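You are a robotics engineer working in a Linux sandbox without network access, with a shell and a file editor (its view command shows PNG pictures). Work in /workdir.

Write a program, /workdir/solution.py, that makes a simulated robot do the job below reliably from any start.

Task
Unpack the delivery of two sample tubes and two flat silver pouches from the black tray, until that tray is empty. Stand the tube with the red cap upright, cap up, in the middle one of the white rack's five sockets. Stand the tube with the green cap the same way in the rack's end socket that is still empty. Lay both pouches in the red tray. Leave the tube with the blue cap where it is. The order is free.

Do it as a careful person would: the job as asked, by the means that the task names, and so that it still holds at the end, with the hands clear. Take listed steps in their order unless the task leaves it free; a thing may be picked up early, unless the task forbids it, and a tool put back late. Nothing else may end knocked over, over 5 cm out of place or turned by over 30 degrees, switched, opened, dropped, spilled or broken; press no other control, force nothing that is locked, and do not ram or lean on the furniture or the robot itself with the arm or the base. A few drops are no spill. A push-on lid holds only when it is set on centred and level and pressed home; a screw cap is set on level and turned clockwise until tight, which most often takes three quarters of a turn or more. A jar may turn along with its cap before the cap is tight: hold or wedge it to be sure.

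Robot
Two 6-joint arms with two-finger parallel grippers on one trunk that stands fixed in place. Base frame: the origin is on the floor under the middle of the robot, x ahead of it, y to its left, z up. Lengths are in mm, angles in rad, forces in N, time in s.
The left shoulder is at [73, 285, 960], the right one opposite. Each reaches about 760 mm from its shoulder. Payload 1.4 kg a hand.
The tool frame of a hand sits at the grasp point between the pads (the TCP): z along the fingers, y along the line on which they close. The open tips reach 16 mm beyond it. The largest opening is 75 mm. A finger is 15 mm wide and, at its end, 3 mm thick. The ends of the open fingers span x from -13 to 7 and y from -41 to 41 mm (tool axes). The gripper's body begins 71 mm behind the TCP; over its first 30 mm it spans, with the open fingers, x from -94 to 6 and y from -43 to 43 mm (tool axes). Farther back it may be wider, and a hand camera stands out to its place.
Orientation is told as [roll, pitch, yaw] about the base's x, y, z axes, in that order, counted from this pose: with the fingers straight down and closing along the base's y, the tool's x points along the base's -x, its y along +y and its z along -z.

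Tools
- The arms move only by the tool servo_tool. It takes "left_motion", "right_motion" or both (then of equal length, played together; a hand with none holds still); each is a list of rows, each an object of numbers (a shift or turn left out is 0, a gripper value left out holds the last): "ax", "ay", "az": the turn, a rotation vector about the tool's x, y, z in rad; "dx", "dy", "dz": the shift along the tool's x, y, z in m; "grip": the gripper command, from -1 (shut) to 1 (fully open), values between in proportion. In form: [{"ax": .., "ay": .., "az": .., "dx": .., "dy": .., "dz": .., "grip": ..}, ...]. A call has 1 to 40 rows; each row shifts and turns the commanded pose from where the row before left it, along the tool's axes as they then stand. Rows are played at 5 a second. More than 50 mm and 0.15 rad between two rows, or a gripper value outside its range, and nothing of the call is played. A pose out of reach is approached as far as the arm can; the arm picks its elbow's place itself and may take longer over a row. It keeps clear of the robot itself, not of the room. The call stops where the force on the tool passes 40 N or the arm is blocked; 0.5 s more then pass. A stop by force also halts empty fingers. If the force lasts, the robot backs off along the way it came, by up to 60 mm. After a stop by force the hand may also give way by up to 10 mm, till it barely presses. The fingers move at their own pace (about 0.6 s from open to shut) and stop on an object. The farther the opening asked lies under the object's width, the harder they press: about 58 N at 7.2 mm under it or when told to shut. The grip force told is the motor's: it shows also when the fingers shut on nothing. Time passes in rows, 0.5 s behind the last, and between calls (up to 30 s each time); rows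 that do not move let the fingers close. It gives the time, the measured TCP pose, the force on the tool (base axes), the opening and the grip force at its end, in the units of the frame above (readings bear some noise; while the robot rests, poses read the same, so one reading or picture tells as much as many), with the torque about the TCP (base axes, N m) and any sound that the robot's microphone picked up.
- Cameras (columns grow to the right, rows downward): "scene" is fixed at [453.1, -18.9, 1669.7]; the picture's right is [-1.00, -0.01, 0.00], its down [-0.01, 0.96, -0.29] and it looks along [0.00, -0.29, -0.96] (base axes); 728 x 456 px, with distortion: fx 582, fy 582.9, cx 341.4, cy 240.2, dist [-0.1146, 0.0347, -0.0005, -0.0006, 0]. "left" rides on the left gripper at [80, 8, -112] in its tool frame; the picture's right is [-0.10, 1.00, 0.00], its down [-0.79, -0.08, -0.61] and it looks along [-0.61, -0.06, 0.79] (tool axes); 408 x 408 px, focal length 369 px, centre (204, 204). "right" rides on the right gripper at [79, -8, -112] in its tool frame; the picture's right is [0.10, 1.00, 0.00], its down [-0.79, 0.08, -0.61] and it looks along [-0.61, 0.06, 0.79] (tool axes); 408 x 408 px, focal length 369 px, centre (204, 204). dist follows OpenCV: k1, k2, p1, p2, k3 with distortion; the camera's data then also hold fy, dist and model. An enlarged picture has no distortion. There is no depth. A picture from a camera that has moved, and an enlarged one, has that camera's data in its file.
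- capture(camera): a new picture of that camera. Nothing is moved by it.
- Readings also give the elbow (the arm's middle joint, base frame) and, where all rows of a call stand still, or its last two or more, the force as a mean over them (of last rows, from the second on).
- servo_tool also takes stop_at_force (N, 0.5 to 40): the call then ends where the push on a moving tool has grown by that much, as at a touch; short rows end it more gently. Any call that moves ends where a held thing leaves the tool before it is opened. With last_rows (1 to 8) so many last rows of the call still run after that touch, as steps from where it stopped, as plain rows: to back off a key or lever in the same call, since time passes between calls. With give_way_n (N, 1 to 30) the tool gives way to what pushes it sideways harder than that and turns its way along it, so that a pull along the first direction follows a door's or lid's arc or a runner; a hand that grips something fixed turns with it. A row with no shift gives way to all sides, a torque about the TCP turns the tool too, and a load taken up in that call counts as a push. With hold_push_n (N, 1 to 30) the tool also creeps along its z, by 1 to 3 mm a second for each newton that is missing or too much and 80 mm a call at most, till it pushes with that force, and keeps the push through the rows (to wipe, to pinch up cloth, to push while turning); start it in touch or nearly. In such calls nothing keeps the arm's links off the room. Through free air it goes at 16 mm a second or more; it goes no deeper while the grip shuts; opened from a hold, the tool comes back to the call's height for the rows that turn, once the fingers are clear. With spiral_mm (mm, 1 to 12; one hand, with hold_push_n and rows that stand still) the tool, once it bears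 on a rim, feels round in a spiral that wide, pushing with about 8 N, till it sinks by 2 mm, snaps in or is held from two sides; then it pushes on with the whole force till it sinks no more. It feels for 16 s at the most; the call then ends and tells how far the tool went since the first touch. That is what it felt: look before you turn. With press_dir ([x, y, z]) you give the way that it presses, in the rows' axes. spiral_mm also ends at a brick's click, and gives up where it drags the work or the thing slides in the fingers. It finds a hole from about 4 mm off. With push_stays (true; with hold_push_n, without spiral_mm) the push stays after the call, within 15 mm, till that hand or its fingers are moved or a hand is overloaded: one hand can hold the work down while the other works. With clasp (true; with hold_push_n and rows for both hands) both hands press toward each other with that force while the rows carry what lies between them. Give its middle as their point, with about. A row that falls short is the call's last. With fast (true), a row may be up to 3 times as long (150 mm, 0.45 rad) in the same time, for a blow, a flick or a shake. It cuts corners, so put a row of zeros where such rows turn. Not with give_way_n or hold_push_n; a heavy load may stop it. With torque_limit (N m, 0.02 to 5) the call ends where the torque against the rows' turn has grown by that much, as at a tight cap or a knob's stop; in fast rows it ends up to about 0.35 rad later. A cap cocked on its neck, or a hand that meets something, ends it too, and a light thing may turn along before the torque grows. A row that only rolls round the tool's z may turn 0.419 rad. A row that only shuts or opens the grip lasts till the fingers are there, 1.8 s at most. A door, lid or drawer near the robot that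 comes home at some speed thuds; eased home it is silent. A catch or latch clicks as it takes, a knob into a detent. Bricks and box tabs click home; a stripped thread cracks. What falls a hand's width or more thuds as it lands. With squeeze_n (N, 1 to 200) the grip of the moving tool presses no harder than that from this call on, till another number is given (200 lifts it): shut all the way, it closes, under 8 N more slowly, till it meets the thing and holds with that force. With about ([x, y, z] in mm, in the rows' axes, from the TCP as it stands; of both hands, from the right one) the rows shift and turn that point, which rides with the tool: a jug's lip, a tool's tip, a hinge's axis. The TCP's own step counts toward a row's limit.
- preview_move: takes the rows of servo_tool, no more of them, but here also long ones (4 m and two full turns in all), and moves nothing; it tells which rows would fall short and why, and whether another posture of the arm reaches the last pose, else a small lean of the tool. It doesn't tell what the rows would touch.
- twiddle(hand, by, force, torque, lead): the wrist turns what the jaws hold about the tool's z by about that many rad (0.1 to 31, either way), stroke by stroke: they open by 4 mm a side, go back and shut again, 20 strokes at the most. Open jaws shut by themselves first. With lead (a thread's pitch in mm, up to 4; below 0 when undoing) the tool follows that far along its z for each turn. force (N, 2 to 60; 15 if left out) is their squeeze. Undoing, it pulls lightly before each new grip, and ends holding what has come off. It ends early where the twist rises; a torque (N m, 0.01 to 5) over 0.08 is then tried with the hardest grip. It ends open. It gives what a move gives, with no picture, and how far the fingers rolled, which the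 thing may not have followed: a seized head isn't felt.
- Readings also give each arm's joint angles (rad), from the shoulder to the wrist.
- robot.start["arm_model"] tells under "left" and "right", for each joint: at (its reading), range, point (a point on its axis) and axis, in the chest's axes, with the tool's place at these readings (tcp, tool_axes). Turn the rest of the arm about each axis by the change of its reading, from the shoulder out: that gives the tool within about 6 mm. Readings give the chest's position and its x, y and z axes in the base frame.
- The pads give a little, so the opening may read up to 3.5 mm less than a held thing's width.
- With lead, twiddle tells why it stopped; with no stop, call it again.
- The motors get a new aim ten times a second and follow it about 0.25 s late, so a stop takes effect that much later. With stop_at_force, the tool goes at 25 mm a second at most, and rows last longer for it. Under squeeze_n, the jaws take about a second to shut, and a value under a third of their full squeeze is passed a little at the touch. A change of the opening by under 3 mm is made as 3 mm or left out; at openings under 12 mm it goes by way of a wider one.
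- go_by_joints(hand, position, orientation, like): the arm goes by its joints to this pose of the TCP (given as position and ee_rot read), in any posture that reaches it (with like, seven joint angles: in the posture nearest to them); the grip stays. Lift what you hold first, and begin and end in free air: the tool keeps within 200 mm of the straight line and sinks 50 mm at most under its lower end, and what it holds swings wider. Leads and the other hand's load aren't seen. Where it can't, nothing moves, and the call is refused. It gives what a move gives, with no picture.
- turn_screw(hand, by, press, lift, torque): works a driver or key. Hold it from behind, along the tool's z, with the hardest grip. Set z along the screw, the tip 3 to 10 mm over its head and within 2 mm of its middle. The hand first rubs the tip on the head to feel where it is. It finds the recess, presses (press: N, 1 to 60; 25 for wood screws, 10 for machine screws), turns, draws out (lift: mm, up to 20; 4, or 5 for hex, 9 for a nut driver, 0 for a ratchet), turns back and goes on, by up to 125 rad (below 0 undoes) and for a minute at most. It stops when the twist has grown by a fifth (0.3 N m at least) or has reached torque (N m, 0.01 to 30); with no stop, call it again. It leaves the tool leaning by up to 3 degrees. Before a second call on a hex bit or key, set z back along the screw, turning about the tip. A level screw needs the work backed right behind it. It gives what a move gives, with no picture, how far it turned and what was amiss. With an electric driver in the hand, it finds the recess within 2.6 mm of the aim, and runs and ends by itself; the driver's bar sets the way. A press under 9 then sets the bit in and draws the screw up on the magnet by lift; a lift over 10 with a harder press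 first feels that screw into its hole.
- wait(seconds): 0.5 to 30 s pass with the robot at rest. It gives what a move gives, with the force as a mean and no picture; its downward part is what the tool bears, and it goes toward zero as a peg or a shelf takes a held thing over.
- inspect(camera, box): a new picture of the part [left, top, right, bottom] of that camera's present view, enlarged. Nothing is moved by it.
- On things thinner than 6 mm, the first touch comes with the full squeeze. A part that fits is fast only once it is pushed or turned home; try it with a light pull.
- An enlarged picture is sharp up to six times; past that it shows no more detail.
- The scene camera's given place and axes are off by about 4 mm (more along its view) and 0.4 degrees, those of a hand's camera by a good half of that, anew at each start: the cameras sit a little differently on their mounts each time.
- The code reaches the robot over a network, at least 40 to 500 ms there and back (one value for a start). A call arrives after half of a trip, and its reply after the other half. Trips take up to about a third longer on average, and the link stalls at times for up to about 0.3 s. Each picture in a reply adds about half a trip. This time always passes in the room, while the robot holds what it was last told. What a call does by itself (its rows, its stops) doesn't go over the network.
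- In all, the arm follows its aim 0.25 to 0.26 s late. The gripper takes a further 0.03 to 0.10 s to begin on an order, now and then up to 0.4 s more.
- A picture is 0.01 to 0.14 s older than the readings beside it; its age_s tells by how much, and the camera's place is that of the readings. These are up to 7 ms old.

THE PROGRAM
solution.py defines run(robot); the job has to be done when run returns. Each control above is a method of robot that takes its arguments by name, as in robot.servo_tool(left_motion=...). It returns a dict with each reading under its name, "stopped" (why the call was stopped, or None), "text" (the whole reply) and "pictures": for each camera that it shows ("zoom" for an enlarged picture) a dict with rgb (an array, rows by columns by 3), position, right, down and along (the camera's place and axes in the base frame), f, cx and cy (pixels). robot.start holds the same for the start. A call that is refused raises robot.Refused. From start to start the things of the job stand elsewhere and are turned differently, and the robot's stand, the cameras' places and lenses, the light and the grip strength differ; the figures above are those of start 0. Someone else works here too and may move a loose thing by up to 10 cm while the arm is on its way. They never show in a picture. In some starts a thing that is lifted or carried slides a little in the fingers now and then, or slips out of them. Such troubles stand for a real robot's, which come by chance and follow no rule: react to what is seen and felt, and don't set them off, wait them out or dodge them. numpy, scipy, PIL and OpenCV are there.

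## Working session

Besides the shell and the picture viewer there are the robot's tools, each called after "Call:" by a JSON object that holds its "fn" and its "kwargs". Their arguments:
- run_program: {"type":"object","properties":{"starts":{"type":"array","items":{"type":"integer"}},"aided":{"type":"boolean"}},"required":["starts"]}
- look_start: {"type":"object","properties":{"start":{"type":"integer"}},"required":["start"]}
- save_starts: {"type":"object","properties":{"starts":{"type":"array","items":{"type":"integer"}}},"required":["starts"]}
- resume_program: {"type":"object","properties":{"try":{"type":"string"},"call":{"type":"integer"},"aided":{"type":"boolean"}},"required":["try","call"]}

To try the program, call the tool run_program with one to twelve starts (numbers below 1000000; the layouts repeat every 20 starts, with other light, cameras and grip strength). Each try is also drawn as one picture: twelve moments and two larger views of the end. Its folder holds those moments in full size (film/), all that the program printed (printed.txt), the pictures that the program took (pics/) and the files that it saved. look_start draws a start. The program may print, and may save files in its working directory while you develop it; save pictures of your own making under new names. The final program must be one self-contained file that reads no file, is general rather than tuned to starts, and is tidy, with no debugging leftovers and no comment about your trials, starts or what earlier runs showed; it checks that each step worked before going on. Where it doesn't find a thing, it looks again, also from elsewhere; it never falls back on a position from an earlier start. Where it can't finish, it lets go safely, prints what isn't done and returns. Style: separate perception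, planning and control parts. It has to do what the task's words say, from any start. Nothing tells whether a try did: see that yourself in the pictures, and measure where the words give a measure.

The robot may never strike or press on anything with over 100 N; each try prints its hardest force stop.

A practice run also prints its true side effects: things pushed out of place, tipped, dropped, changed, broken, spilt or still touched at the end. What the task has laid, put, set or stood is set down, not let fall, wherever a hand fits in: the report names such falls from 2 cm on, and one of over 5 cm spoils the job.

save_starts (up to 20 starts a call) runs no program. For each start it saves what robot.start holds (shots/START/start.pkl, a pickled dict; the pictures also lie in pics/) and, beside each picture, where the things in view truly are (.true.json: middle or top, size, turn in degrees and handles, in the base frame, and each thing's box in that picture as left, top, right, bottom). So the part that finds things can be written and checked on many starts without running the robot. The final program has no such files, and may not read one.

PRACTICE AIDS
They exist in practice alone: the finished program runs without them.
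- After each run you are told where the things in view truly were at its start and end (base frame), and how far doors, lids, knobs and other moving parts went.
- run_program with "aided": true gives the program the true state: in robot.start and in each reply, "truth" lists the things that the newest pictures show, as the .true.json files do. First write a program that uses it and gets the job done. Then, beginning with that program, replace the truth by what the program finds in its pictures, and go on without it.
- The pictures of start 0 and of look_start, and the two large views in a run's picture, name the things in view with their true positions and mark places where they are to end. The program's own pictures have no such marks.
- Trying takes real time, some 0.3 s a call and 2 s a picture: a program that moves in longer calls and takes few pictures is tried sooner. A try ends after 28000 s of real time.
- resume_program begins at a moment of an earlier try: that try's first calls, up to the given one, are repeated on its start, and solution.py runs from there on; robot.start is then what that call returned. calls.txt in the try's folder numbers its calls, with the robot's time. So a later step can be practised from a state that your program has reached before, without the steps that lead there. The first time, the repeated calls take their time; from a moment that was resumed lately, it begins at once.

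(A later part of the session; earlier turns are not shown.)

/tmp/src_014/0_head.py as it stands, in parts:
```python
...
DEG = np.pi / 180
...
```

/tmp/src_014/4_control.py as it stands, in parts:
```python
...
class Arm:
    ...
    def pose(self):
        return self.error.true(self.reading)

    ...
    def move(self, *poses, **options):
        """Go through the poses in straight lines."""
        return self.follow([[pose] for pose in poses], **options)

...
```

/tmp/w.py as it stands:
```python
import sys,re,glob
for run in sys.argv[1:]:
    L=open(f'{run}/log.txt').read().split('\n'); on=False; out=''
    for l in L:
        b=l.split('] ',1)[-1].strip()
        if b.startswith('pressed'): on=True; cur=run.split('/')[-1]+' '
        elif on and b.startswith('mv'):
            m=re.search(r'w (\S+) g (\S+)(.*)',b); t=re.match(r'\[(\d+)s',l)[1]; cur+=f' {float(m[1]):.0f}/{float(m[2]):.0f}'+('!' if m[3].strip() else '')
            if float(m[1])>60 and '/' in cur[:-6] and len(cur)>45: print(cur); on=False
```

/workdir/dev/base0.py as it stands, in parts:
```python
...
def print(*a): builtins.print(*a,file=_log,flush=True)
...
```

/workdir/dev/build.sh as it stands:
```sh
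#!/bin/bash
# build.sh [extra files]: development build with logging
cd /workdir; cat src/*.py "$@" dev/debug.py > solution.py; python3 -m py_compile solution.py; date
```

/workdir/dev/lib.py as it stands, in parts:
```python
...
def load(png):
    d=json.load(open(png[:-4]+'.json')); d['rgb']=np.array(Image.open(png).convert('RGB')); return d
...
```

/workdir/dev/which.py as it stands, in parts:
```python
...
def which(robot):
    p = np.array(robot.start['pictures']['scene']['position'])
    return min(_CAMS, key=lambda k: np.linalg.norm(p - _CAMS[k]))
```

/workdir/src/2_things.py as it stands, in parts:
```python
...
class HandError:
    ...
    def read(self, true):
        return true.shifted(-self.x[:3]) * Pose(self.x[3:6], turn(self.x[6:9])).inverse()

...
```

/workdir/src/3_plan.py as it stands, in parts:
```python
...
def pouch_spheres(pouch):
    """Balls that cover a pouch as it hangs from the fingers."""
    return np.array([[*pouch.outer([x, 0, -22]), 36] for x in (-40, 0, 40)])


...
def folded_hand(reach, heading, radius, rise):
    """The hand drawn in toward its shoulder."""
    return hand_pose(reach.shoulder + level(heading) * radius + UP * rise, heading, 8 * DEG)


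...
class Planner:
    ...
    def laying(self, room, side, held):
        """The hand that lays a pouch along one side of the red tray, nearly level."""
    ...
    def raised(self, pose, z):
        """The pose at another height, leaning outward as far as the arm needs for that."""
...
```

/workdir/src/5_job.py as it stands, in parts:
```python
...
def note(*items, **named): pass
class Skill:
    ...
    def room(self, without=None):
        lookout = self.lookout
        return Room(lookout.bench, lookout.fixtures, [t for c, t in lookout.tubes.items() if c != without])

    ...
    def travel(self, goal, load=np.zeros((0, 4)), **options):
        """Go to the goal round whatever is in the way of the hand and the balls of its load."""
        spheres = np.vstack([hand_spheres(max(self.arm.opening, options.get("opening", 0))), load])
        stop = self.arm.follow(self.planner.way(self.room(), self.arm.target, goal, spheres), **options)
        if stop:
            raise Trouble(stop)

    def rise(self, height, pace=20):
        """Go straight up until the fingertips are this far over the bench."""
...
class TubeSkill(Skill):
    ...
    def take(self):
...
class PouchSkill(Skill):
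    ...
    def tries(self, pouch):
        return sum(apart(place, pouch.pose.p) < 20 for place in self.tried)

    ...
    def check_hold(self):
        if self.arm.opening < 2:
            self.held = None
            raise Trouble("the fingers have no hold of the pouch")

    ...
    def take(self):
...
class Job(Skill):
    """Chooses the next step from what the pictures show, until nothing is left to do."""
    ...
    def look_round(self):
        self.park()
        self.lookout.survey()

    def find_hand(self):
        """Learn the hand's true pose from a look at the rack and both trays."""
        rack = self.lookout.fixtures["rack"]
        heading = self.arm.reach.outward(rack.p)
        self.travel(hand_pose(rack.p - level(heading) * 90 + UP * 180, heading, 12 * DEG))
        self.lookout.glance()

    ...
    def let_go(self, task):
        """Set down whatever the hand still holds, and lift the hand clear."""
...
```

```bash
cd /workdir; dev/sl.sh 016_start2{0,1,2,3,4,5} | cut -c1-700 | grep -v "^#[0-9]* s"; python3 /tmp/w.py runs/016_*; python3 - <<'E'
import pickle,glob
for run in sorted(glob.glob('runs/016_*')):
    c=pickle.load(open(f'{run}/calls.pkl','rb'))
    for i,(n,kw,r) in enumerate(c):
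        if r.get('stopped'): print(run,i,n,len(kw.get('right_motion',[])),r['stopped'][:60],r['right_position'],r['right_gripper_width'],r['right_grasp_force'])
E
python3 /tmp/t4.py $(for s in 20 21 22 23 24 25; do echo -n "016_start$s:"; grep -B1 "tubes=" runs/016_start$s/log.txt | grep survey | sed 's/.*#\([0-9]*\)\].*/\1/' | tail -3 | paste -sd,; done) >/dev/null
```

```text
== 016_start20
 |#3 SURVEY ((<[ 602.4 -552.4 742.9] yaw-84.0>, 1.06), (<[ 472.4 -549.9 742.9] yaw-90.0>, 1.06)) foil=0.00 out=0.00 | TRUE tube rack (540.00, -300.00, 760.00) size (214.00, 60.00
#45 | pinch 0.00 | seen=0.95 share=0.95 p5. p5. |#54 closed [ 6.3 -0.9 5.1] w26 o20 | lay 0.00 |#58 TROUBLE the fingers have no hold of the pouch | T(486, -526, 766) |#61 SURVEY ((<[ 602.4 -552.4 742.9] yaw-84.0>, 1.07), (<[ 482.8 -538.1 742.9] yaw118.9>, 0.70)) foil=0.00 out=0.00
#61 | pinch 38.00 | seen=0.86 share=0.94 p4.8 p3.8 |#70 closed [11.1 -3.2 4.4] w26 o19 | lay 36.00 | T(477, -157, 901) | T(476, -155, 820) |#78 laid [ 0.7 0.6 16.9] w22 o11 | T(472, -157, 767) cling 0.75 cling 0.77 |#94 SURVEY ((<[ 482.5 -534.3 742.9] yaw111.9>, 0.74)) foil=0.56 out=0.06
#94 | pinch 8.00 | seen=0.94 share=0.84 p4.3 p3.6 |#103 closed [ 5.5 -1. 3.6] w20 o16 | lay 8.00 | T(527, -154, 919) | T(529, -153, 832) |#111 laid [-1. -0.2 9. ] w19 o3 | T(540, -147, 771) cling 0.90 cling 0.97 |#127 SURVEY () foil=1.39 out=0.07
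== 016_start21
 |#3 SURVEY ((<[ 474.8 -500.1 738.8] yaw-90.0>, 1.04), (<[ 602.3 -500.1 738.8] yaw-84.0>, 1.04)) foil=0.00 out=0.00 | TRUE tube rack (540.00, -250.00, 760.00) size (214.00, 60.00
#45 | pinch 0.00 | seen=0.96 share=0.98 p2.4 p2. |#54 closed [-0.3 1.3 2.2] w24 o17 | lay 12.00 | T(540, -146, 912) | T(541, -146, 818) |#62 laid [ 4.5 0.2 17.5] w14 o14 | T(542, -154, 765) cling 0.22 |#69 SURVEY ((<[ 602.3 -500.1 738.8] yaw-84.0>, 1.05)) foil=0.66 out=0.00
#69 | pinch 34.00 | seen=0.85 share=0.95 p2.9 p1.8 p1.4 |#79 closed [ 6.9 -3.1 0.6] w22 o20 | lay 36.00 | T(538, -111, 897) | TRUE accessory tray (543.00, -449.00, 754.00) size (280.00, | T(538, -111, 817) |#87 laid [ 4.5 0.6 13.8] w6 o10 | T(537, -154, 762) | T(547, -104, 765) cling 0.00 |#94 SURVEY () foil=1.01 out=0.00
== 016_start22
 |#3 SURVEY ((<[ 420. -547.5 748.2] yaw-90.0>, 1.04), (<[ 550. -547.5 748.2] yaw-84.0>, 1.02)) foil=0.00 out=0.00
#45 | pinch 0.00 | seen=0.92 share=0.97 p2.8 p2.6 |#54 closed [3.6 2.7 3.1] w22 o15 | lay 0.00 |#58 TROUBLE the fingers have no hold of the pouch | T(490, -427, 762) |#61 SURVEY ((<[ 550. -547.5 748.2] yaw-84.0>, 1.05), (<[ 484.1 -420.9 748.2] yaw115.9>, 0.41)) foil=0.00 out=0.00
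#61 | pinch 0.00 | seen=1.00 share=0.92 p-0.79 p-0.9 p-1. |#71 closed [-1.2 -0.8 -1.1] w22 o14 | lay 0.00 | T(520, -176, 922) | T(524, -175, 828) |#79 laid [ 2.1 0.7 14.1] w8 o6 | T(520, -175, 767) cling 0.00 |#86 SURVEY ((<[ 550. -547.5 748.2] yaw-84.0>, 1.04)) foil=0.37 out=0.00
#86 | pinch 26.00 | seen=0.85 share=0.96 p3.9 p3.7 |#95 closed [10.9 -6.7 4.5] w16 o19 | lay 28.00 | T(529, -132, 897) | T(532, -130, 817) |#103 laid [ 0.5 0.4 11.6] w14 o4 | T(534, -132, 771) cling 0.99 cling 0.97 |#119 SURVEY () foil=0.80 out=0.00
== 016_start23
 |#3 SURVEY ((<[ 462.6 -547.4 746.4] yaw-90.0>, 1.04), (<[ 590.1 -547.4 746.4] yaw-84.0>, 1.01)) foil=0.00 out=0.00
#45 | pinch 2.00 | seen=0.93 share=0.95 p5.5 p5.2 |#54 closed [4.5 0.9 5.3] w27 o18 | lay 0.00 | T(483, -168, 892) | T(481, -167, 810) |#62 laid [ 3.1 0.7 19.5] w11 o14 | T(480, -172, 761) | TRUE tested tray (482.00, -143.00, 755.00) size (180.00, 140 cling 0.04 |#69 SURVEY ((<[ 590.1 -547.4 746.4] yaw-84.0>, 1.01)) foil=0.60 out=0.00
#69 | pinch 36.00 | seen=0.83 share=0.97 p11.4 p10.8 |#78 closed [18.9 -3. 10.4] w9 o26 | lay 36.00 | T(483, -131, 889) | T(483, -131, 804) |#86 laid [ 4.6 2.2 15. ] w3 o10 | T(478, -179, 758) | T(491, -141, 771) cling 0.00 |#93 SURVEY () foil=0.98 out=0.00
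== 016_start24
 |#3 SURVEY ((<[ 469.9 -560.1 754.9] yaw-90.0>, 1.03), (<[ 597.4 -560.1 754.9] yaw-84.0>, 1.03)) foil=0.00 out=0.00
#45 | pinch 0.00 | seen=0.95 share=0.97 p5.1 p4.7 |#54 closed [ 1.8 -0.5 4.9] w22 o18 | lay 0.00 | T(529, -170, 909) | T(530, -169, 820) |#62 laid [ 2.7 1.7 18. ] w14 o14 | T(543, -169, 760) cling 0.40 cling 0.35 |#78 SURVEY ((<[ 597.4 -560.1 754.9] yaw-84.0>, 1.04)) foil=0.53 out=0.00
#78 | pinch 40.00 | seen=0.82 share=0.96 p5.3 p4.7 |#87 closed [10.1 -6. 5.8] w25 o22 | lay 33.37 |#90 TROUBLE the fingers have no hold of the pouch | T(592, -532, 761) |#93 SURVEY ((<[ 580. -555.2 754.9] yaw74.6>, 0.58)) foil=0.55 out=0.00
#93 | pinch 36.00 | seen=0.97 share=0.87 p3.6 p3.4 |#102 closed [ 5.5 -4. 3.5] w22 o13 | lay 36.00 | T(570, -155, 902) | TRUE accessory tray (543.00, -501.00, 754.00) size (280.00, | T(569, -152, 824) |#110 laid [-0.6 1. 9.8] w21 o3 | T(531, -177, 761) | T(564, -157, 772) cling 0.33 cling 0.35 |#126 SURVEY () foil=0.71 out=0.00
== 016_start25
 |#3 SURVEY ((<[ 417.5 -542.5 749.2] yaw-90.0>, 1.05), (<[ 547.5 -545. 749.2] yaw-84.0>, 1.01)) foil=0.00 out=0.00
#45 | pinch 0.00 | seen=0.91 share=0.94 p2.1 p1.7 |#54 closed [ 5.7 -0.4 2.2] w23 o14 | lay 0.00 |#58 TROUBLE the fingers have no hold of the pouch | T(484, -413, 764) |#61 SURVEY ((<[ 547.5 -545. 749.2] yaw-84.0>, 1.04), (<[ 471.9 -403.6 749.2] yaw128.6>, 0.39)) foil=0.00 out=0.00
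#61 | pinch 0.00 | seen=1.00 share=0.97 p-0.3 p-0.6 p-0.6 |#71 closed [-1.3 -1.6 -1.5] w29 o14 | lay 0.00 | T(505, -183, 923) | TRUE accessory tray (492.00, -497.00, 754.00) size (280.00, | T(507, -182, 833) |#79 laid [-1.9 -0.3 7.6] w15 o2 | T(500, -183, 767) cling 0.00 |#86 SURVEY ((<[ 547.5 -545. 749.2] yaw-84.0>, 1.02)) foil=0.45 out=0.00
#86 | pinch 26.00 | seen=0.84 share=0.94 p2.9 p2.8 |#95 closed [10.3 -3.7 3.4] w28 o18 | lay 28.00 | T(487, -136, 897) | T(489, -135, 814) |#103 laid [ 4.4 1. 15.6] w8 o8 | T(501, -195, 766) | T(493, -143, 767) cling 1.00 cling 0.99 |#119 SURVEY () foil=1.05 out=0.00
016_start20  43/1 26/8 26/7 22/8 22/5 0/0 46/0 75/0
016_start20  45/2 26/7 26/6 25/4 25/4 25/4 25/4 22/4 22/5 62/0
016_start20  43/0 20/11 20/11 20/8 20/8 19/2 19/2 19/2 19/2 62/0
016_start21  45/1 24/10 24/9 24/7 24/6 14/4 14/5 14/4 14/4 62/0
016_start21  44/1 22/10 22/10 22/7 22/7 6/9 6/9 6/9 6/9 62/0
016_start22  45/0 23/8 22/7 22/6 22/6 0/0 45/0 75/0
016_start22  44/0 22/11 22/10 21/7 21/5 12/20 12/20 11/14 8/19 62/0
016_start22  44/0 16/8 16/7 16/4 16/5 14/5 14/5 14/4 14/4 62/0
016_start23  44/1 27/8 27/6 26/4 26/4 11/5 11/5 11/4 11/4 62/0
016_start23  45/0 13/3 9/7 3/7 3/6 3/4 3/4 3/4 3/5 62/0
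016_start24  45/2 21/8 22/8 21/3 15/8 14/7 14/6 14/7 14/7 62/0
016_start24  45/1 25/8 25/7 24/3 0/15 45/0 75/0
016_start24  45/1 22/8 22/9 22/7 21/6 21/5 21/5 21/5 21/5 62/0
016_start25  44/0 23/7 23/6 23/4 23/4 0/0 45/0 75/0
016_start25  44/0 29/7 29/6 22/5 22/6 15/4 15/5 15/4 15/4 62/0
016_start25  45/1 28/7 28/7 18/5 18/3 12/3 8/7 8/6 8/7 62/0
runs/016_start20 57 servo_tool 34 stopped in row 6 (right hand): the held thing left the tool; [485.1, -493.3, 906.7] 0.5 0.0
runs/016_start22 57 servo_tool 21 stopped in row 10 (right hand): the held thing left the tool [505.2, -375.9, 923.4] 0.0 0.1
runs/016_start24 89 servo_tool 10 stopped in row 9 (right hand): the held thing left the tool; [602.4, -538.4, 891.5] 13.7 0.1
runs/016_start25 57 servo_tool 21 stopped in row 11 (right hand): the held thing left the tool [499.9, -352.2, 923.8] 0.0 0.1
```

View /tmp/m.png

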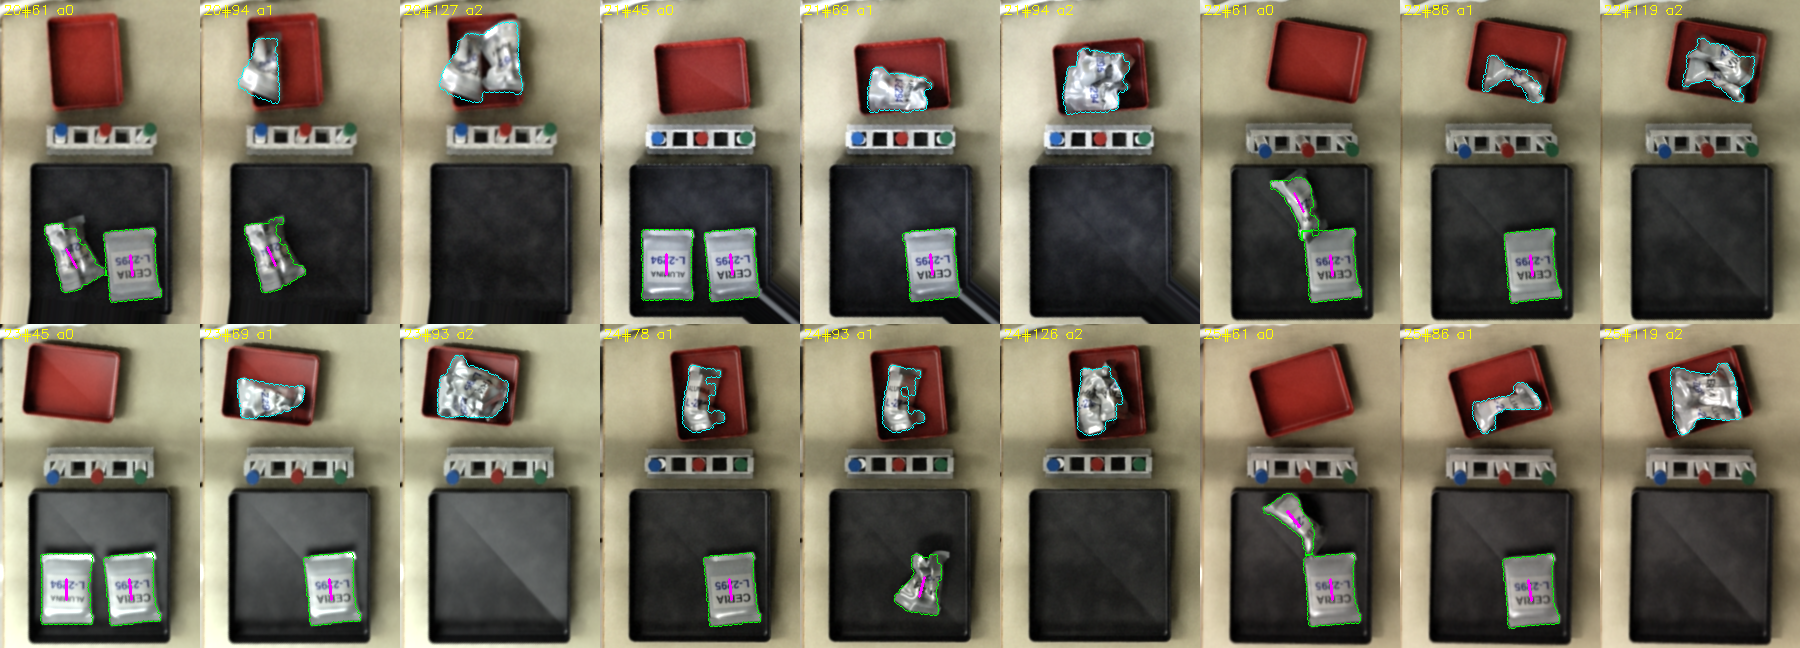

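```bash
cd /workdir; ls -lt dev/*.py | head -20; cat dev/p5.py | head -120; for r in 012 013; do for d in runs/${r}_*; do echo $d; grep -v "mv \|glance\|cap \|slid\|swung\|held\|high\|over\|survey" $d/log.txt | cut -c1-110 | grep -i "pouch\|clos\|laid\|pinch\|lift\|hold" | head -14; done; done | head -150
```

```text
-rw-r--r-- 1 agent agent 1082 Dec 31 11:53 dev/e6.py
-rw-r--r-- 1 agent agent 1251 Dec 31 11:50 dev/caps.py
-rw-r--r-- 1 agent agent 2722 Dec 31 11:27 dev/debug.py
-rw-r--r-- 1 agent agent  685 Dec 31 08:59 dev/mont.py
-rw-r--r-- 1 agent agent 5005 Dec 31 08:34 dev/p5.py
-rw-r--r-- 1 agent agent 6693 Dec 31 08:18 dev/p4.py
-rw-r--r-- 1 agent agent 5687 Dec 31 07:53 dev/p3.py
-rw-r--r-- 1 agent agent 2979 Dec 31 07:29 dev/p2.py
-rw-r--r-- 1 agent agent  562 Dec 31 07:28 dev/ends.py
-rw-r--r-- 1 agent agent  456 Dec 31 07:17 dev/p1.py
-rw-r--r-- 1 agent agent  566 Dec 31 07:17 dev/which.py
-rw-r--r-- 1 agent agent 2107 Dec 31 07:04 dev/lib.py
-rw-r--r-- 1 agent agent 5593 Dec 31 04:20 dev/fit0.py
-rw-r--r-- 1 agent agent 1847 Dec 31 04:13 dev/e5.py
-rw-r--r-- 1 agent agent 4953 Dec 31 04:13 dev/base0.py
-rw-r--r-- 1 agent agent 1453 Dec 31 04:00 dev/e4.py
-rw-r--r-- 1 agent agent  888 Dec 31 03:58 dev/util.py
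-rw-r--r-- 1 agent agent  577 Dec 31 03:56 dev/e3.py
-rw-r--r-- 1 agent agent  513 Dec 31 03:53 dev/e2.py
-rw-r--r-- 1 agent agent 1094 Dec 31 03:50 dev/e1.py
P = {}
def tubes(job):
    for colour, number in job.SOCKETS.items():
        job.insert_tube(colour, job.take_tube(colour, job.lookout.socket(number)))
def snap(job, tag):
    r = job.robot.capture(camera='right')
    cv2.imwrite(f'x_{_state["n"]:03d}_{tag}.png', np.asarray(r['pictures']['right']['rgb'])[:, :, ::-1])
def orient(closing, theta, pitch, sign):
    """closing: bearing from outer finger to inner; theta: lean toward closing; sign: tool y = sign*closing; pitch: lean away from camera."""
    heading = closing - sign * np.pi / 2
    return turn(level(closing + np.pi / 2) * -theta) @ hand_pose(np.zeros(3), heading, pitch).R
def tip_pose(point, R, w, sign):
    """outer finger's inner tip edge at point (xy), lowest corner at point z"""
    tip = np.array([-3, -sign * w / 2, 16.])
    corners = np.array([[x, -sign * (w / 2 + t), 16.] for x in (-8, 2) for t in (0, 3)])
    p = point - R @ tip
    p[2] = point[2] - (corners @ R.T)[:, 2].min()
    return Pose(p, R)
def pick(job, closing, theta, point, w):
    best = None
    for sign in (1, -1):
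        for pitch in sorted(np.arange(-46, 47, 2), key=abs):
            R = orient(closing, theta, pitch * DEG, sign); h = tip_pose(point, R, w, sign)
            if job.planner.reaches(h, h.shifted(UP * 70)):
                q = job.arm.reach.solve(job.arm.error.read(h))
                cost = abs(pitch) + 10 * abs(q[5])
                if best is None or cost < best[0]: best = (cost, R, sign, pitch)
                break
    return best
def touch(job, pose_at):
    arm = job.arm
    job.travel(pose_at(60), opening=arm.asked_opening); job.lookout.glance()
    job.go(pose_at(40), pose_at(8), pace=12); job.go(arm.led(pose_at(-8)), pace=4)
    dz = arm.pose.p[2] - pose_at(0).p[2]; note('touch', dz=dz)
    job.go(pose_at(40), pace=15)
    return dz
def act(job, pose, w=None, **kw):
    for _ in range(5):
        s = job.arm.move(pose, opening=w, **kw)
        if not s or 'left the' not in s: return s
def close(job, pose_of_w, w0, w1, rows, **kw):
    arm = job.arm
    for _ in range(5):
        ws = np.linspace(w0, w1, rows + 1)[1:]
        s = arm.play([arm.error.read(pose_of_w(w)) for w in list(ws) + [w1]], list(ws) + [w1], **kw)
        if not s: return
        w0 = max(arm.opening, w1)

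def tip_of(pose, w, sign): return pose.outer([-3, -sign * w / 2, 16.])
def zoom(job, point):
    c = View(job.robot.start['pictures']['scene']).project(point)
    job.robot.inspect(camera='scene', box=[int(v) for v in np.r_[c - 80, c + 80].clip(0, [728, 456, 728, 456])])

# axis deviation from short axis (deg), extra press, squeeze, opening
MODES = {
 0: [(0, 0, 10, 75), (90, 0, 10, 75)],
 1: [(0, 0, 6, 75), (30, 0, 10, 75)],
 2: [(0, 5, 10, 75), (0, 0, 10, 75)],
 3: [(0, 0, 10, 62), (45, 0, 10, 75)],
 5: [(90, 0, 10, 75), (20, 0, 15, 75)],
 6: [(0, -2, 10, 75), (90, 4, 10, 75)],
}
def feel(job, over, low=-12):
    arm = job.arm; hs = [arm.pose.p[2]]; base = arm.led(over(arm.pose.p[2] - over(0).p[2]))
    for i in range(1, 12):
        act(job, base.shifted(UP * -3 * i), pace=4); hs.append(arm.pose.p[2])
        if i >= 2 and hs[-3] - hs[-1] < 2.2 and hs[-1] - over(0).p[2] < 14: break
    note('pressed', np.array(hs) - over(0).p[2])
def run(robot):
    st = which(robot)
    job = Job(robot); job.prepare(); arm, lk = job.arm, job.lookout
    tubes(job)
    for k, (pouch, _, _) in enumerate(sorted(lk.pouches, key=lambda p: p[0].p[0])):
        mode = MODES[st][k]; note('pinch', mode); w0 = mode[3]
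        heading = -np.pi / 2 + wrap(pouch.yaw + np.pi / 2, np.pi) + mode[0] * DEG
        floor = np.r_[pouch.p[:2], lk.bench + 4]
        tilt = next((t for t in np.arange(0, 52, 2) * DEG if job.planner.reaches(hand_on_spot(floor, heading, t), hand_on_spot(floor + UP * 40, heading, t))), None)
        if tilt is None: note('mode none'); continue
        note('mode', tilt / DEG)
        over = lambda h: hand_on_spot(floor + UP * h, heading, tilt)
        height = lambda: arm.pose.p - over(0).p
        job.travel(over(55), opening=w0); lk.glance()
        job.go(over(12), pace=10); feel(job, over)
        if mode[1]: act(job, arm.target.shifted(UP * -mode[1]), pace=4)
        base = arm.target; snap(job, 'press')
        close(job, lambda w: base, w0, 44, 5, squeeze_n=mode[2]); note('closed'); snap(job, 'w44')
        close(job, lambda w: base, 44, 14, 5); note('closed')
        close(job, lambda w: base, 14, 0, 2); note('closed', height()); snap(job, 'shut')
        act(job, over(50), pace=8); top = job.planner.raised(over(0), floor[2] + 130)
        job.travel(top, pace=12); job.travel(top.shifted([-30, 60, 0]), pace=25); job.travel(top, pace=25); note('closed'); snap(job, 'up')
        job.travel(over(50), pace=12); act(job, over(14), pace=8); feel(job, over); snap(job, 'down'); base = arm.target
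        close(job, lambda w: base, arm.opening, w0, 10); snap(job, 'open')
        act(job, over(60), pace=12); snap(job, 'off')
    job.park(); zoom(job, lk.fixtures['black tray'].p - [0, 40, 0])
runs/012_start0
[78s #54] pinch (long, 38, 14)
[91s #62]       TRUE sample pouch (487.00, -549.00, 749.00) size None yaw None tilt None None
[91s #62]       TRUE sample pouch (618.00, -547.00, 754.00) size None yaw None tilt None None
[93s #63] closed
[94s #64] closed [ 36.2   2.6 -10. ]
[94s #65]       TRUE sample pouch (618.00, -547.00, 751.00) size None yaw None tilt None None
[97s #66] closed
[97s #67]       TRUE sample pouch (583.00, -548.00, 769.00) size None yaw None tilt None None
[108s #70]       TRUE sample pouch (463.00, -150.00, 860.00) size None yaw None tilt None None
[108s #70] closed
[112s #74]       TRUE sample pouch (510.00, -137.00, 792.00) size None yaw None tilt None None
[115s #75] laid [0.4 1.2 7.5]
[115s #76]       TRUE sample pouch (538.00, -140.00, 761.00) size None yaw None tilt None None
[121s #80]       TRUE sample pouch (515.00, -147.00, 768.00) size None yaw None tilt None None
runs/012_start1
[72s #43] pinch (short, 35, 22)
[85s #51]       TRUE sample pouch (476.00, -514.00, 750.00) size None yaw None tilt None None
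[85s #51]       TRUE sample pouch (608.00, -522.00, 752.00) size None yaw None tilt None None
[88s #52] closed
[91s #54] closed [  6.8 -46.5  -3.4]
[91s #55]       TRUE sample pouch (613.00, -524.00, 756.00) size None yaw None tilt None None
[95s #56] closed
[95s #57]       TRUE sample pouch (601.00, -502.00, 771.00) size None yaw None tilt None None
[100s #59]       TRUE sample pouch (474.00, -131.00, 865.00) size None yaw None tilt None None
[100s #59] closed
[106s #63]       TRUE sample pouch (550.00, -112.00, 802.00) size None yaw None tilt None None
[110s #64] laid [ 1.2  3.2 12.1]
[110s #65]       TRUE sample pouch (583.00, -98.00, 765.00) size None yaw None tilt None None
[116s #69]       TRUE sample pouch (550.00, -105.00, 766.00) size None yaw None tilt None None
runs/012_start2
[71s #48] pinch (long, 45, 8)
[84s #56]       TRUE sample pouch (436.00, -549.00, 750.00) size None yaw None tilt None None
[84s #56]       TRUE sample pouch (570.00, -548.00, 755.00) size None yaw None tilt None None
[87s #57] closed
[88s #58] closed [30.5  2.  -5.7]
[88s #59]       TRUE sample pouch (568.00, -548.00, 751.00) size None yaw None tilt None None
[91s #60] closed
[91s #61]       TRUE sample pouch (534.00, -550.00, 771.00) size None yaw None tilt None None
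[100s #65]       TRUE sample pouch (533.00, -110.00, 855.00) size None yaw None tilt None None
[100s #65] closed
[105s #69]       TRUE sample pouch (520.00, -165.00, 787.00) size None yaw None tilt None None
[108s #70] laid [ 4.6  2.7 11. ]
[108s #71]       TRUE sample pouch (520.00, -175.00, 762.00) size None yaw None tilt None None
[114s #75]       TRUE sample pouch (516.00, -175.00, 766.00) size None yaw None tilt None None
runs/012_start3
[65s #43] pinch (long, 45, 16)
[78s #51]       TRUE sample pouch (482.00, -549.00, 749.00) size None yaw None tilt None None
[78s #51]       TRUE sample pouch (613.00, -548.00, 754.00) size None yaw None tilt None None
[80s #52] closed
[81s #53] closed [ 35.4   5.4 -11.8]
[81s #54]       TRUE sample pouch (612.00, -548.00, 751.00) size None yaw None tilt None None
[84s #55] closed
[84s #56]       TRUE sample pouch (581.00, -550.00, 769.00) size None yaw None tilt None None
[92s #58]       TRUE sample pouch (494.00, -96.00, 845.00) size None yaw None tilt None None
[92s #58] closed
[97s #62]       TRUE sample pouch (484.00, -142.00, 790.00) size None yaw None tilt None None
[100s #63] laid [ 3.2 -0.7  6.1]
[100s #64]       TRUE sample pouch (486.00, -157.00, 767.00) size None yaw None tilt None None
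[105s #68]       TRUE sample pouch (484.00, -160.00, 764.00) size None yaw None tilt None None
runs/012_start5
[59s #43] pinch (short, 40, 15)
[70s #51]       TRUE sample pouch (425.00, -557.00, 750.00) size None yaw None tilt None None
[70s #51]       TRUE sample pouch (556.00, -563.00, 752.00) size None yaw None tilt None None
[72s #52] closed
[74s #53] closed [  2.9 -41.9 -10.4]
[74s #54]       TRUE sample pouch (557.00, -573.00, 751.00) size None yaw None tilt None None
[77s #55] closed
[77s #56]       TRUE sample pouch (539.00, -549.00, 764.00) size None yaw None tilt None None
[82s #58]       TRUE sample pouch (533.00, -543.00, 751.00) size None yaw None tilt None None
[82s #58] closed
[90s #63] laid [ 1.5 -2.   4.4]
[99s #70] pinch (short, 30, 20)
[111s #78]       TRUE sample pouch (428.00, -588.00, 750.00) size None yaw None tilt None None
[111s #78]       TRUE sample pouch (535.00, -568.00, 751.00) size None yaw None tilt None None
runs/012_start6
[56s #42] pinch (long, 30, 15)
[68s #50]       TRUE sample pouch (446.00, -599.00, 749.00) size None yaw None tilt None None
[68s #50]       TRUE sample pouch (576.00, -597.00, 749.00) size None yaw None tilt None None
[71s #51] closed
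[72s #52] closed [35.4  2.8 -8.2]
[75s #54] closed
[75s #55]       TRUE sample pouch (560.00, -595.00, 749.00) size None yaw None tilt None None
[78s #57] pinch (short, 40, 30)
[90s #65]       TRUE sample pouch (448.00, -632.00, 750.00) size None yaw None tilt None None
[90s #65]       TRUE sample pouch (561.00, -618.00, 749.00) size None yaw None tilt None None
[92s #66] closed
[93s #67] closed [ -0.9 -49.7  -6.9]
[96s #69] closed
runs/013_start0
[66s #43] pinch (0, 0, 10, 75)
[82s #54]       TRUE sample pouch (477.00, -551.00, 754.00) size None yaw None tilt None None
[86s #55] closed
[86s #56]       TRUE sample pouch (478.00, -551.00, 758.00) size None yaw None tilt None None
[89s #57] closed
[91s #58] closed [4.8 0.6 4.6]
[99s #63] closed
[99s #64]       TRUE sample pouch (471.00, -549.00, 869.00) size None yaw None tilt None None
[107s #70]       TRUE sample pouch (473.00, -550.00, 767.00) size None yaw None tilt None None
[115s #72]       TRUE sample pouch (463.00, -551.00, 762.00) size None yaw None tilt None None
[118s #74] pinch (90, 0, 10, 75)
[142s #86] closed
[142s #87]       TRUE sample pouch (611.00, -551.00, 753.00) size None yaw None tilt None None
[145s #88] closed
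runs/013_start1
[78s #48] pinch (0, 0, 6, 75)
[96s #59]       TRUE sample pouch (478.00, -500.00, 753.00) size None yaw None tilt None None
[104s #60] closed
[104s #61]       TRUE sample pouch (473.00, -502.00, 756.00) size None yaw None tilt None None
[107s #62] closed
[109s #63] closed [ 1.4 -0.6  3.4]
[118s #68] closed
[118s #69]       TRUE sample pouch (470.00, -499.00, 862.00) size None yaw None tilt None None
[128s #76]       TRUE sample pouch (471.00, -501.00, 762.00) size None yaw None tilt None None
[131s #78]       TRUE sample pouch (460.00, -502.00, 756.00) size None yaw None tilt None None
[134s #80] pinch (30, 0, 10, 75)
[156s #94] closed
[156s #95]       TRUE sample pouch (608.00, -509.00, 756.00) size None yaw None tilt None None
[162s #97] closed
runs/013_start2
runs/013_start3
[65s #43] pinch (0, 0, 10, 62)
[81s #53] closed
[81s #54]       TRUE sample pouch (472.00, -549.00, 751.00) size None yaw None tilt None None
[89s #55] closed
[91s #56] closed [ 5.1 -0.6  8.1]
[91s #57]       TRUE sample pouch (465.00, -549.00, 755.00) size None yaw None tilt None None
[99s #61] closed
[99s #62]       TRUE sample pouch (462.00, -543.00, 830.00) size None yaw None tilt None None
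[110s #70]       TRUE sample pouch (467.00, -547.00, 763.00) size None yaw None tilt None None
[113s #72]       TRUE sample pouch (484.00, -548.00, 760.00) size None yaw None tilt None None
[116s #74]       TRUE sample pouch (481.00, -545.00, 764.00) size None yaw None tilt None None
[116s #74] pinch (45, 0, 10, 75)
[130s #83] closed
[130s #84]       TRUE sample pouch (606.00, -555.00, 750.00) size None yaw None tilt None None
runs/013_start5
[60s #43] pinch (90, 0, 10, 75)
[81s #55] closed
[81s #56]       TRUE sample pouch (426.00, -548.00, 754.00) size None yaw None tilt None None
[87s #58] closed
[88s #59] closed [ 0.1 -1.3  2.4]
[96s #64] closed
[96s #65]       TRUE sample pouch (425.00, -546.00, 856.00) size None yaw None tilt None None
[106s #73]       TRUE sample pouch (427.00, -547.00, 759.00) size None yaw None tilt None None
[110s #75]       TRUE sample pouch (427.00, -555.00, 757.00) size None yaw None tilt None None
[112s #77] pinch (20, 0, 15, 75)
[127s #89]       TRUE sample pouch (559.00, -550.00, 753.00) size None yaw None tilt None None
[131s #90] closed
[131s #91]       TRUE sample pouch (560.00, -556.00, 756.00) size None yaw None tilt None None
[134s #92] closed
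```

```bash
cd /workdir; python3 - <<'E'
import re,glob
for run in sorted(glob.glob('runs/013_*')):
    try: L=open(f'{run}/log.txt').read().split('\n')
    except: continue
    cur=None
    for l in L:
        b=l.split('] ',1)[-1].strip()
        if b.startswith('pinch'):
            if cur: print(cur)
            cur=run[-6:]+' '+b
        elif cur and b.startswith('mv'):
            m=re.search(r'w (\S+) g (\S+)(.*)',b)
            if float(m[1])<60: cur+=f' {float(m[1]):.0f}/{float(m[2]):.0f}'+('!' if m[3].strip() else '')
    print(cur)
E
python3 dev/caps.py 6 0.75 016_start20:75-78:right 016_start20:108-111:right 016_start21:58-61:right 016_start21:83-86:right 016_start22:75-78:right 016_start22:99-102:right 016_start23:58-61:right 016_start23:82-85:right 016_start24:58-61:right 016_start24:106-109:right 016_start25:75-78:right 016_start25:99-102:right
```

```text
start0 pinch (0, 0, 10, 75) 43/1 25/6 18/5 15/8 15/8 15/8 15/8 15/8 15/8 15/8 15/8 15/7
start0 pinch (90, 0, 10, 75) 44/0 14/1 7/10 6/6 5/12 5/13 5/14 5/14 5/12 5/12 5/12 5/13 5/12 5/12 5/10 5/12
start1 pinch (0, 0, 6, 75) 42/1 23/8 23/8 23/7 23/6 23/5 23/4 23/4 23/5 23/5 23/5 23/4 23/4
start1 pinch (30, 0, 10, 75) 44/1 25/7! 25/6 25/7 22/10 22/9 22/9 22/9 22/8 22/9 22/9 22/9 22/8 22/8
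None
start3 pinch (0, 0, 10, 62) 44/0 14/1 6/11 0/31 0/30 0/28 0/28 0/26 0/27 0/27 0/27 0/27 0/27 0/28
start3 pinch (45, 0, 10, 75) 45/0 14/0 0/7 0/8 0/7 0/7 0/8 0/7 0/8 0/7 0/7 0/7 0/7
start5 pinch (90, 0, 10, 75) 44/2 14/2! 14/3 10/6 4/11 4/11 4/11 4/10 4/12 3/10 4/12 4/12 4/12 4/12 4/12
start5 pinch (20, 0, 15, 75) 42/2 24/10 24/10 23/9 22/12 22/12 22/13 22/11 21/10 21/11 21/10
start6 pinch (0, -2, 10, 75) 44/0 16/7 16/7 16/7 16/6 16/6 15/11 14/11 14/10 14/10 14/10 14/10 14/11 14/10
start6 pinch (90, 4, 10, 75) 43/2 14/3 9/8 6/13 6/11 6/10 6/10 6/10 6/10 6/10 6/10 6/10 6/10 6/10 6/10 6/9 5/9 5/7
```

View /tmp/m.png

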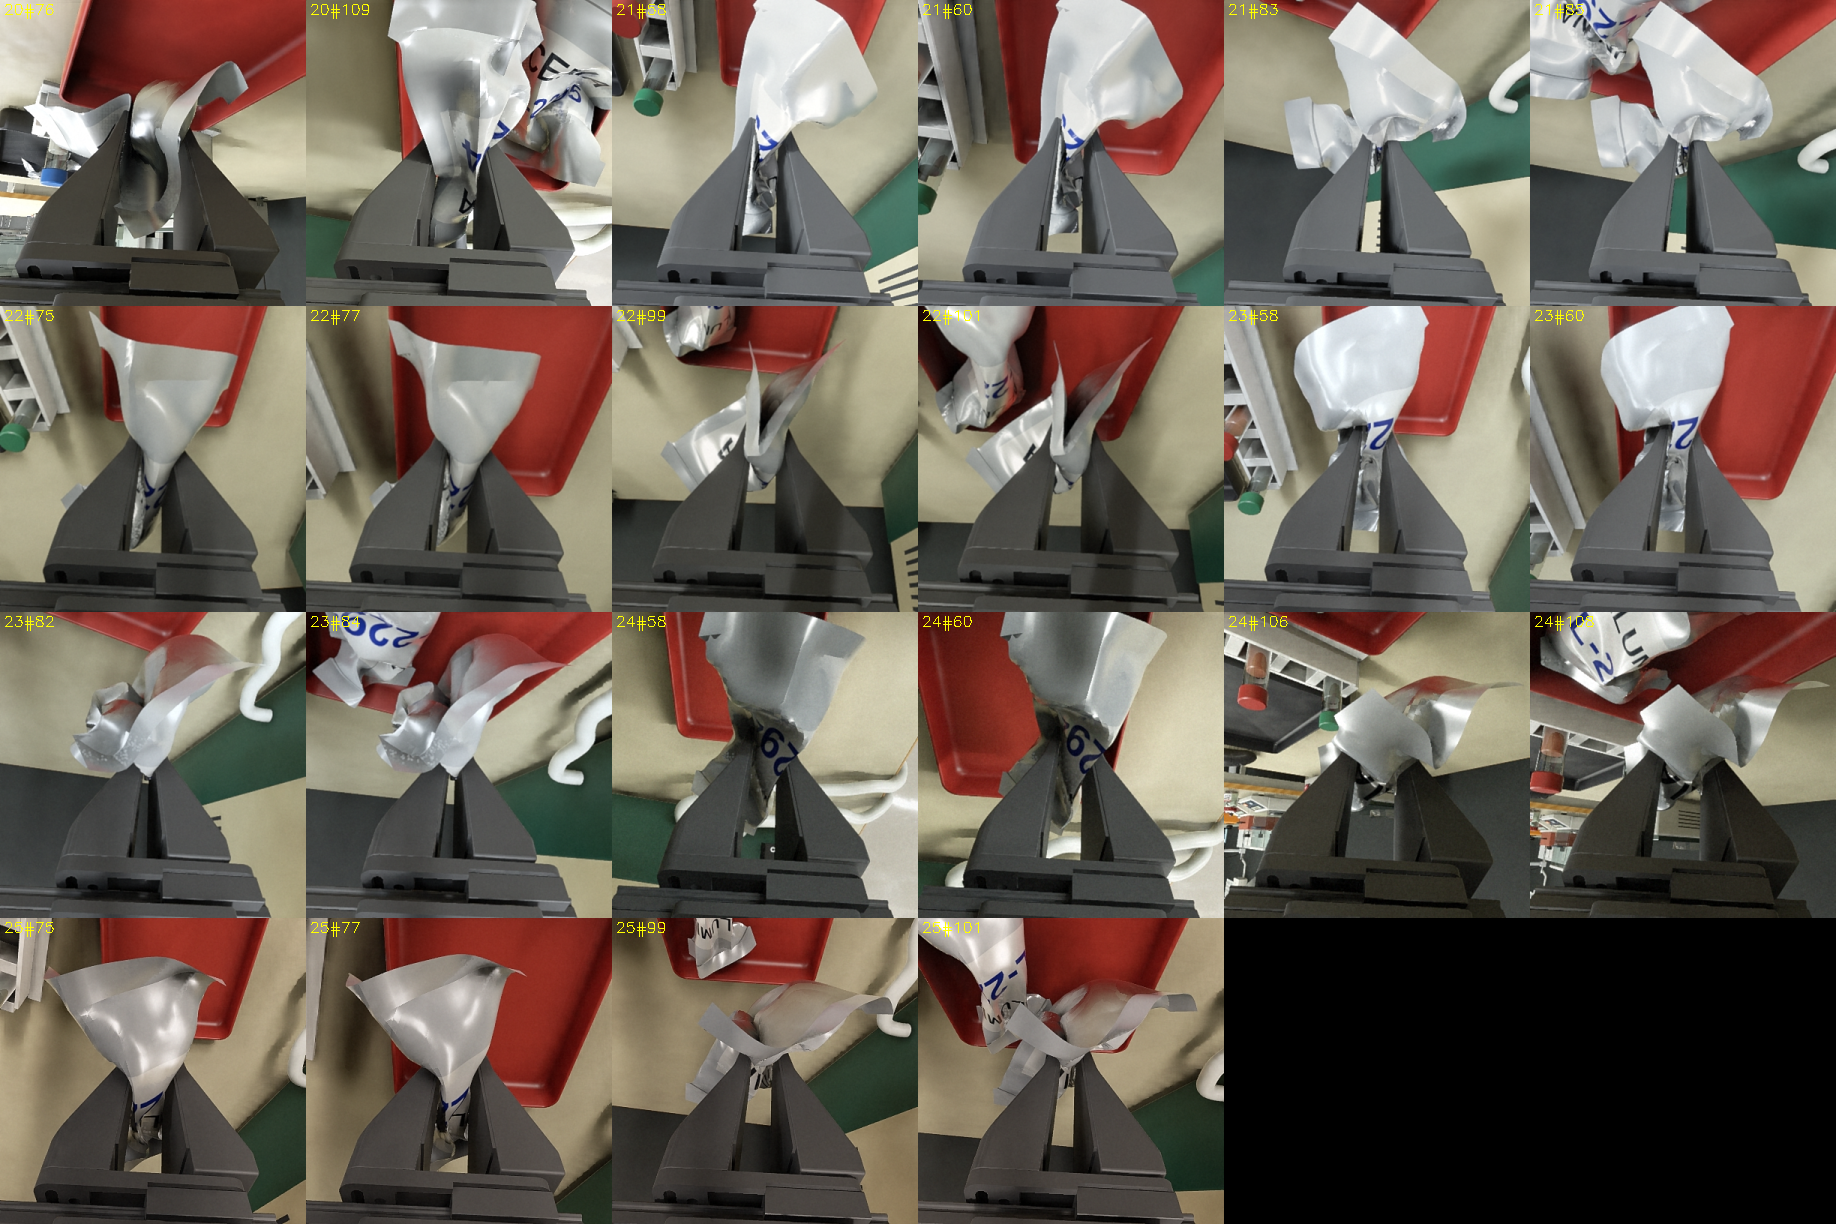

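```bash
cd /workdir; cat dev/which.py; cat > dev/p6.py <<'E'
def run(robot):
    st = which(robot)
    job = Job(robot); arm, lk = job.arm, job.lookout
    if job.idle.pose.p[1] < 150: job.idle.move(folded_hand(job.idle.reach, -65 * DEG, 240, 90))
    job.look_round(); job.find_hand()
    sk = job.tasks[2]
    force = (6, 12, 24)[st % 3]
    paces = ((8, 8, 22, 22, 36, 36), (22, 22, 8, 8, 36, 36))[(st // 3) % 2]
    sk.CARRY_FORCE = force
    for k in range(2):
        lk.pouches = [p for p in lk.pouches if p.flat and not sk.tries(p)]
        if not lk.pouches: break
        ws = []
        try:
            sk.take(); ws.append(('lift', arm.opening))
            sk.rise(160, pace=14); ws.append(('rise', arm.opening)); sk.check_hold()
            arm.reply = robot.wait(seconds=6); ws.append(('wait', arm.opening)); sk.check_hold()
            home = arm.target
            hand = job.planner.laying(job.room(), 1, sk.held); above = job.planner.raised(hand, hand.p[2] + 160)
            for i, pace in enumerate(paces):
                sk.travel((above, home)[i % 2], pouch_spheres(sk.held), pace=pace); ws.append((pace, arm.opening)); sk.check_hold()
        except Trouble as t:
            pass
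        note('RESULT', st, k, 'F', force, ' '.join(f'{a}:{w:.0f}' for a, w in ws))
        job.let_go(sk)
        if k == 0: job.look_round()
E
dev/build.sh dev/which.py dev/p6.py
```

```text
_CAMS = {0: [453, -19, 1670], 1: [613, -207, 1674], 2: [639, 86, 1974], 3: [434, -368, 1707], 4: [630, -484, 1657], 5: [433, -478, 1680], 6: [343, 21, 1881], 7: [445, -408, 1681], 8: [400, 33, 1653], 9: [547, 16, 1654], 10: [818, 82, 1846], 12: [592, 20, 1641], 13: [465, -469, 1686], 14: [331, 57, 1885], 15: [580, -273, 1684], 16: [649, 72, 1980], 17: [466, -424, 1673], 18: [565, -206, 2033], 19: [461, -338, 1709]}
def which(robot):
    p = np.array(robot.start['pictures']['scene']['position'])
    return min(_CAMS, key=lambda k: np.linalg.norm(p - _CAMS[k]))
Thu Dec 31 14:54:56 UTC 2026
```

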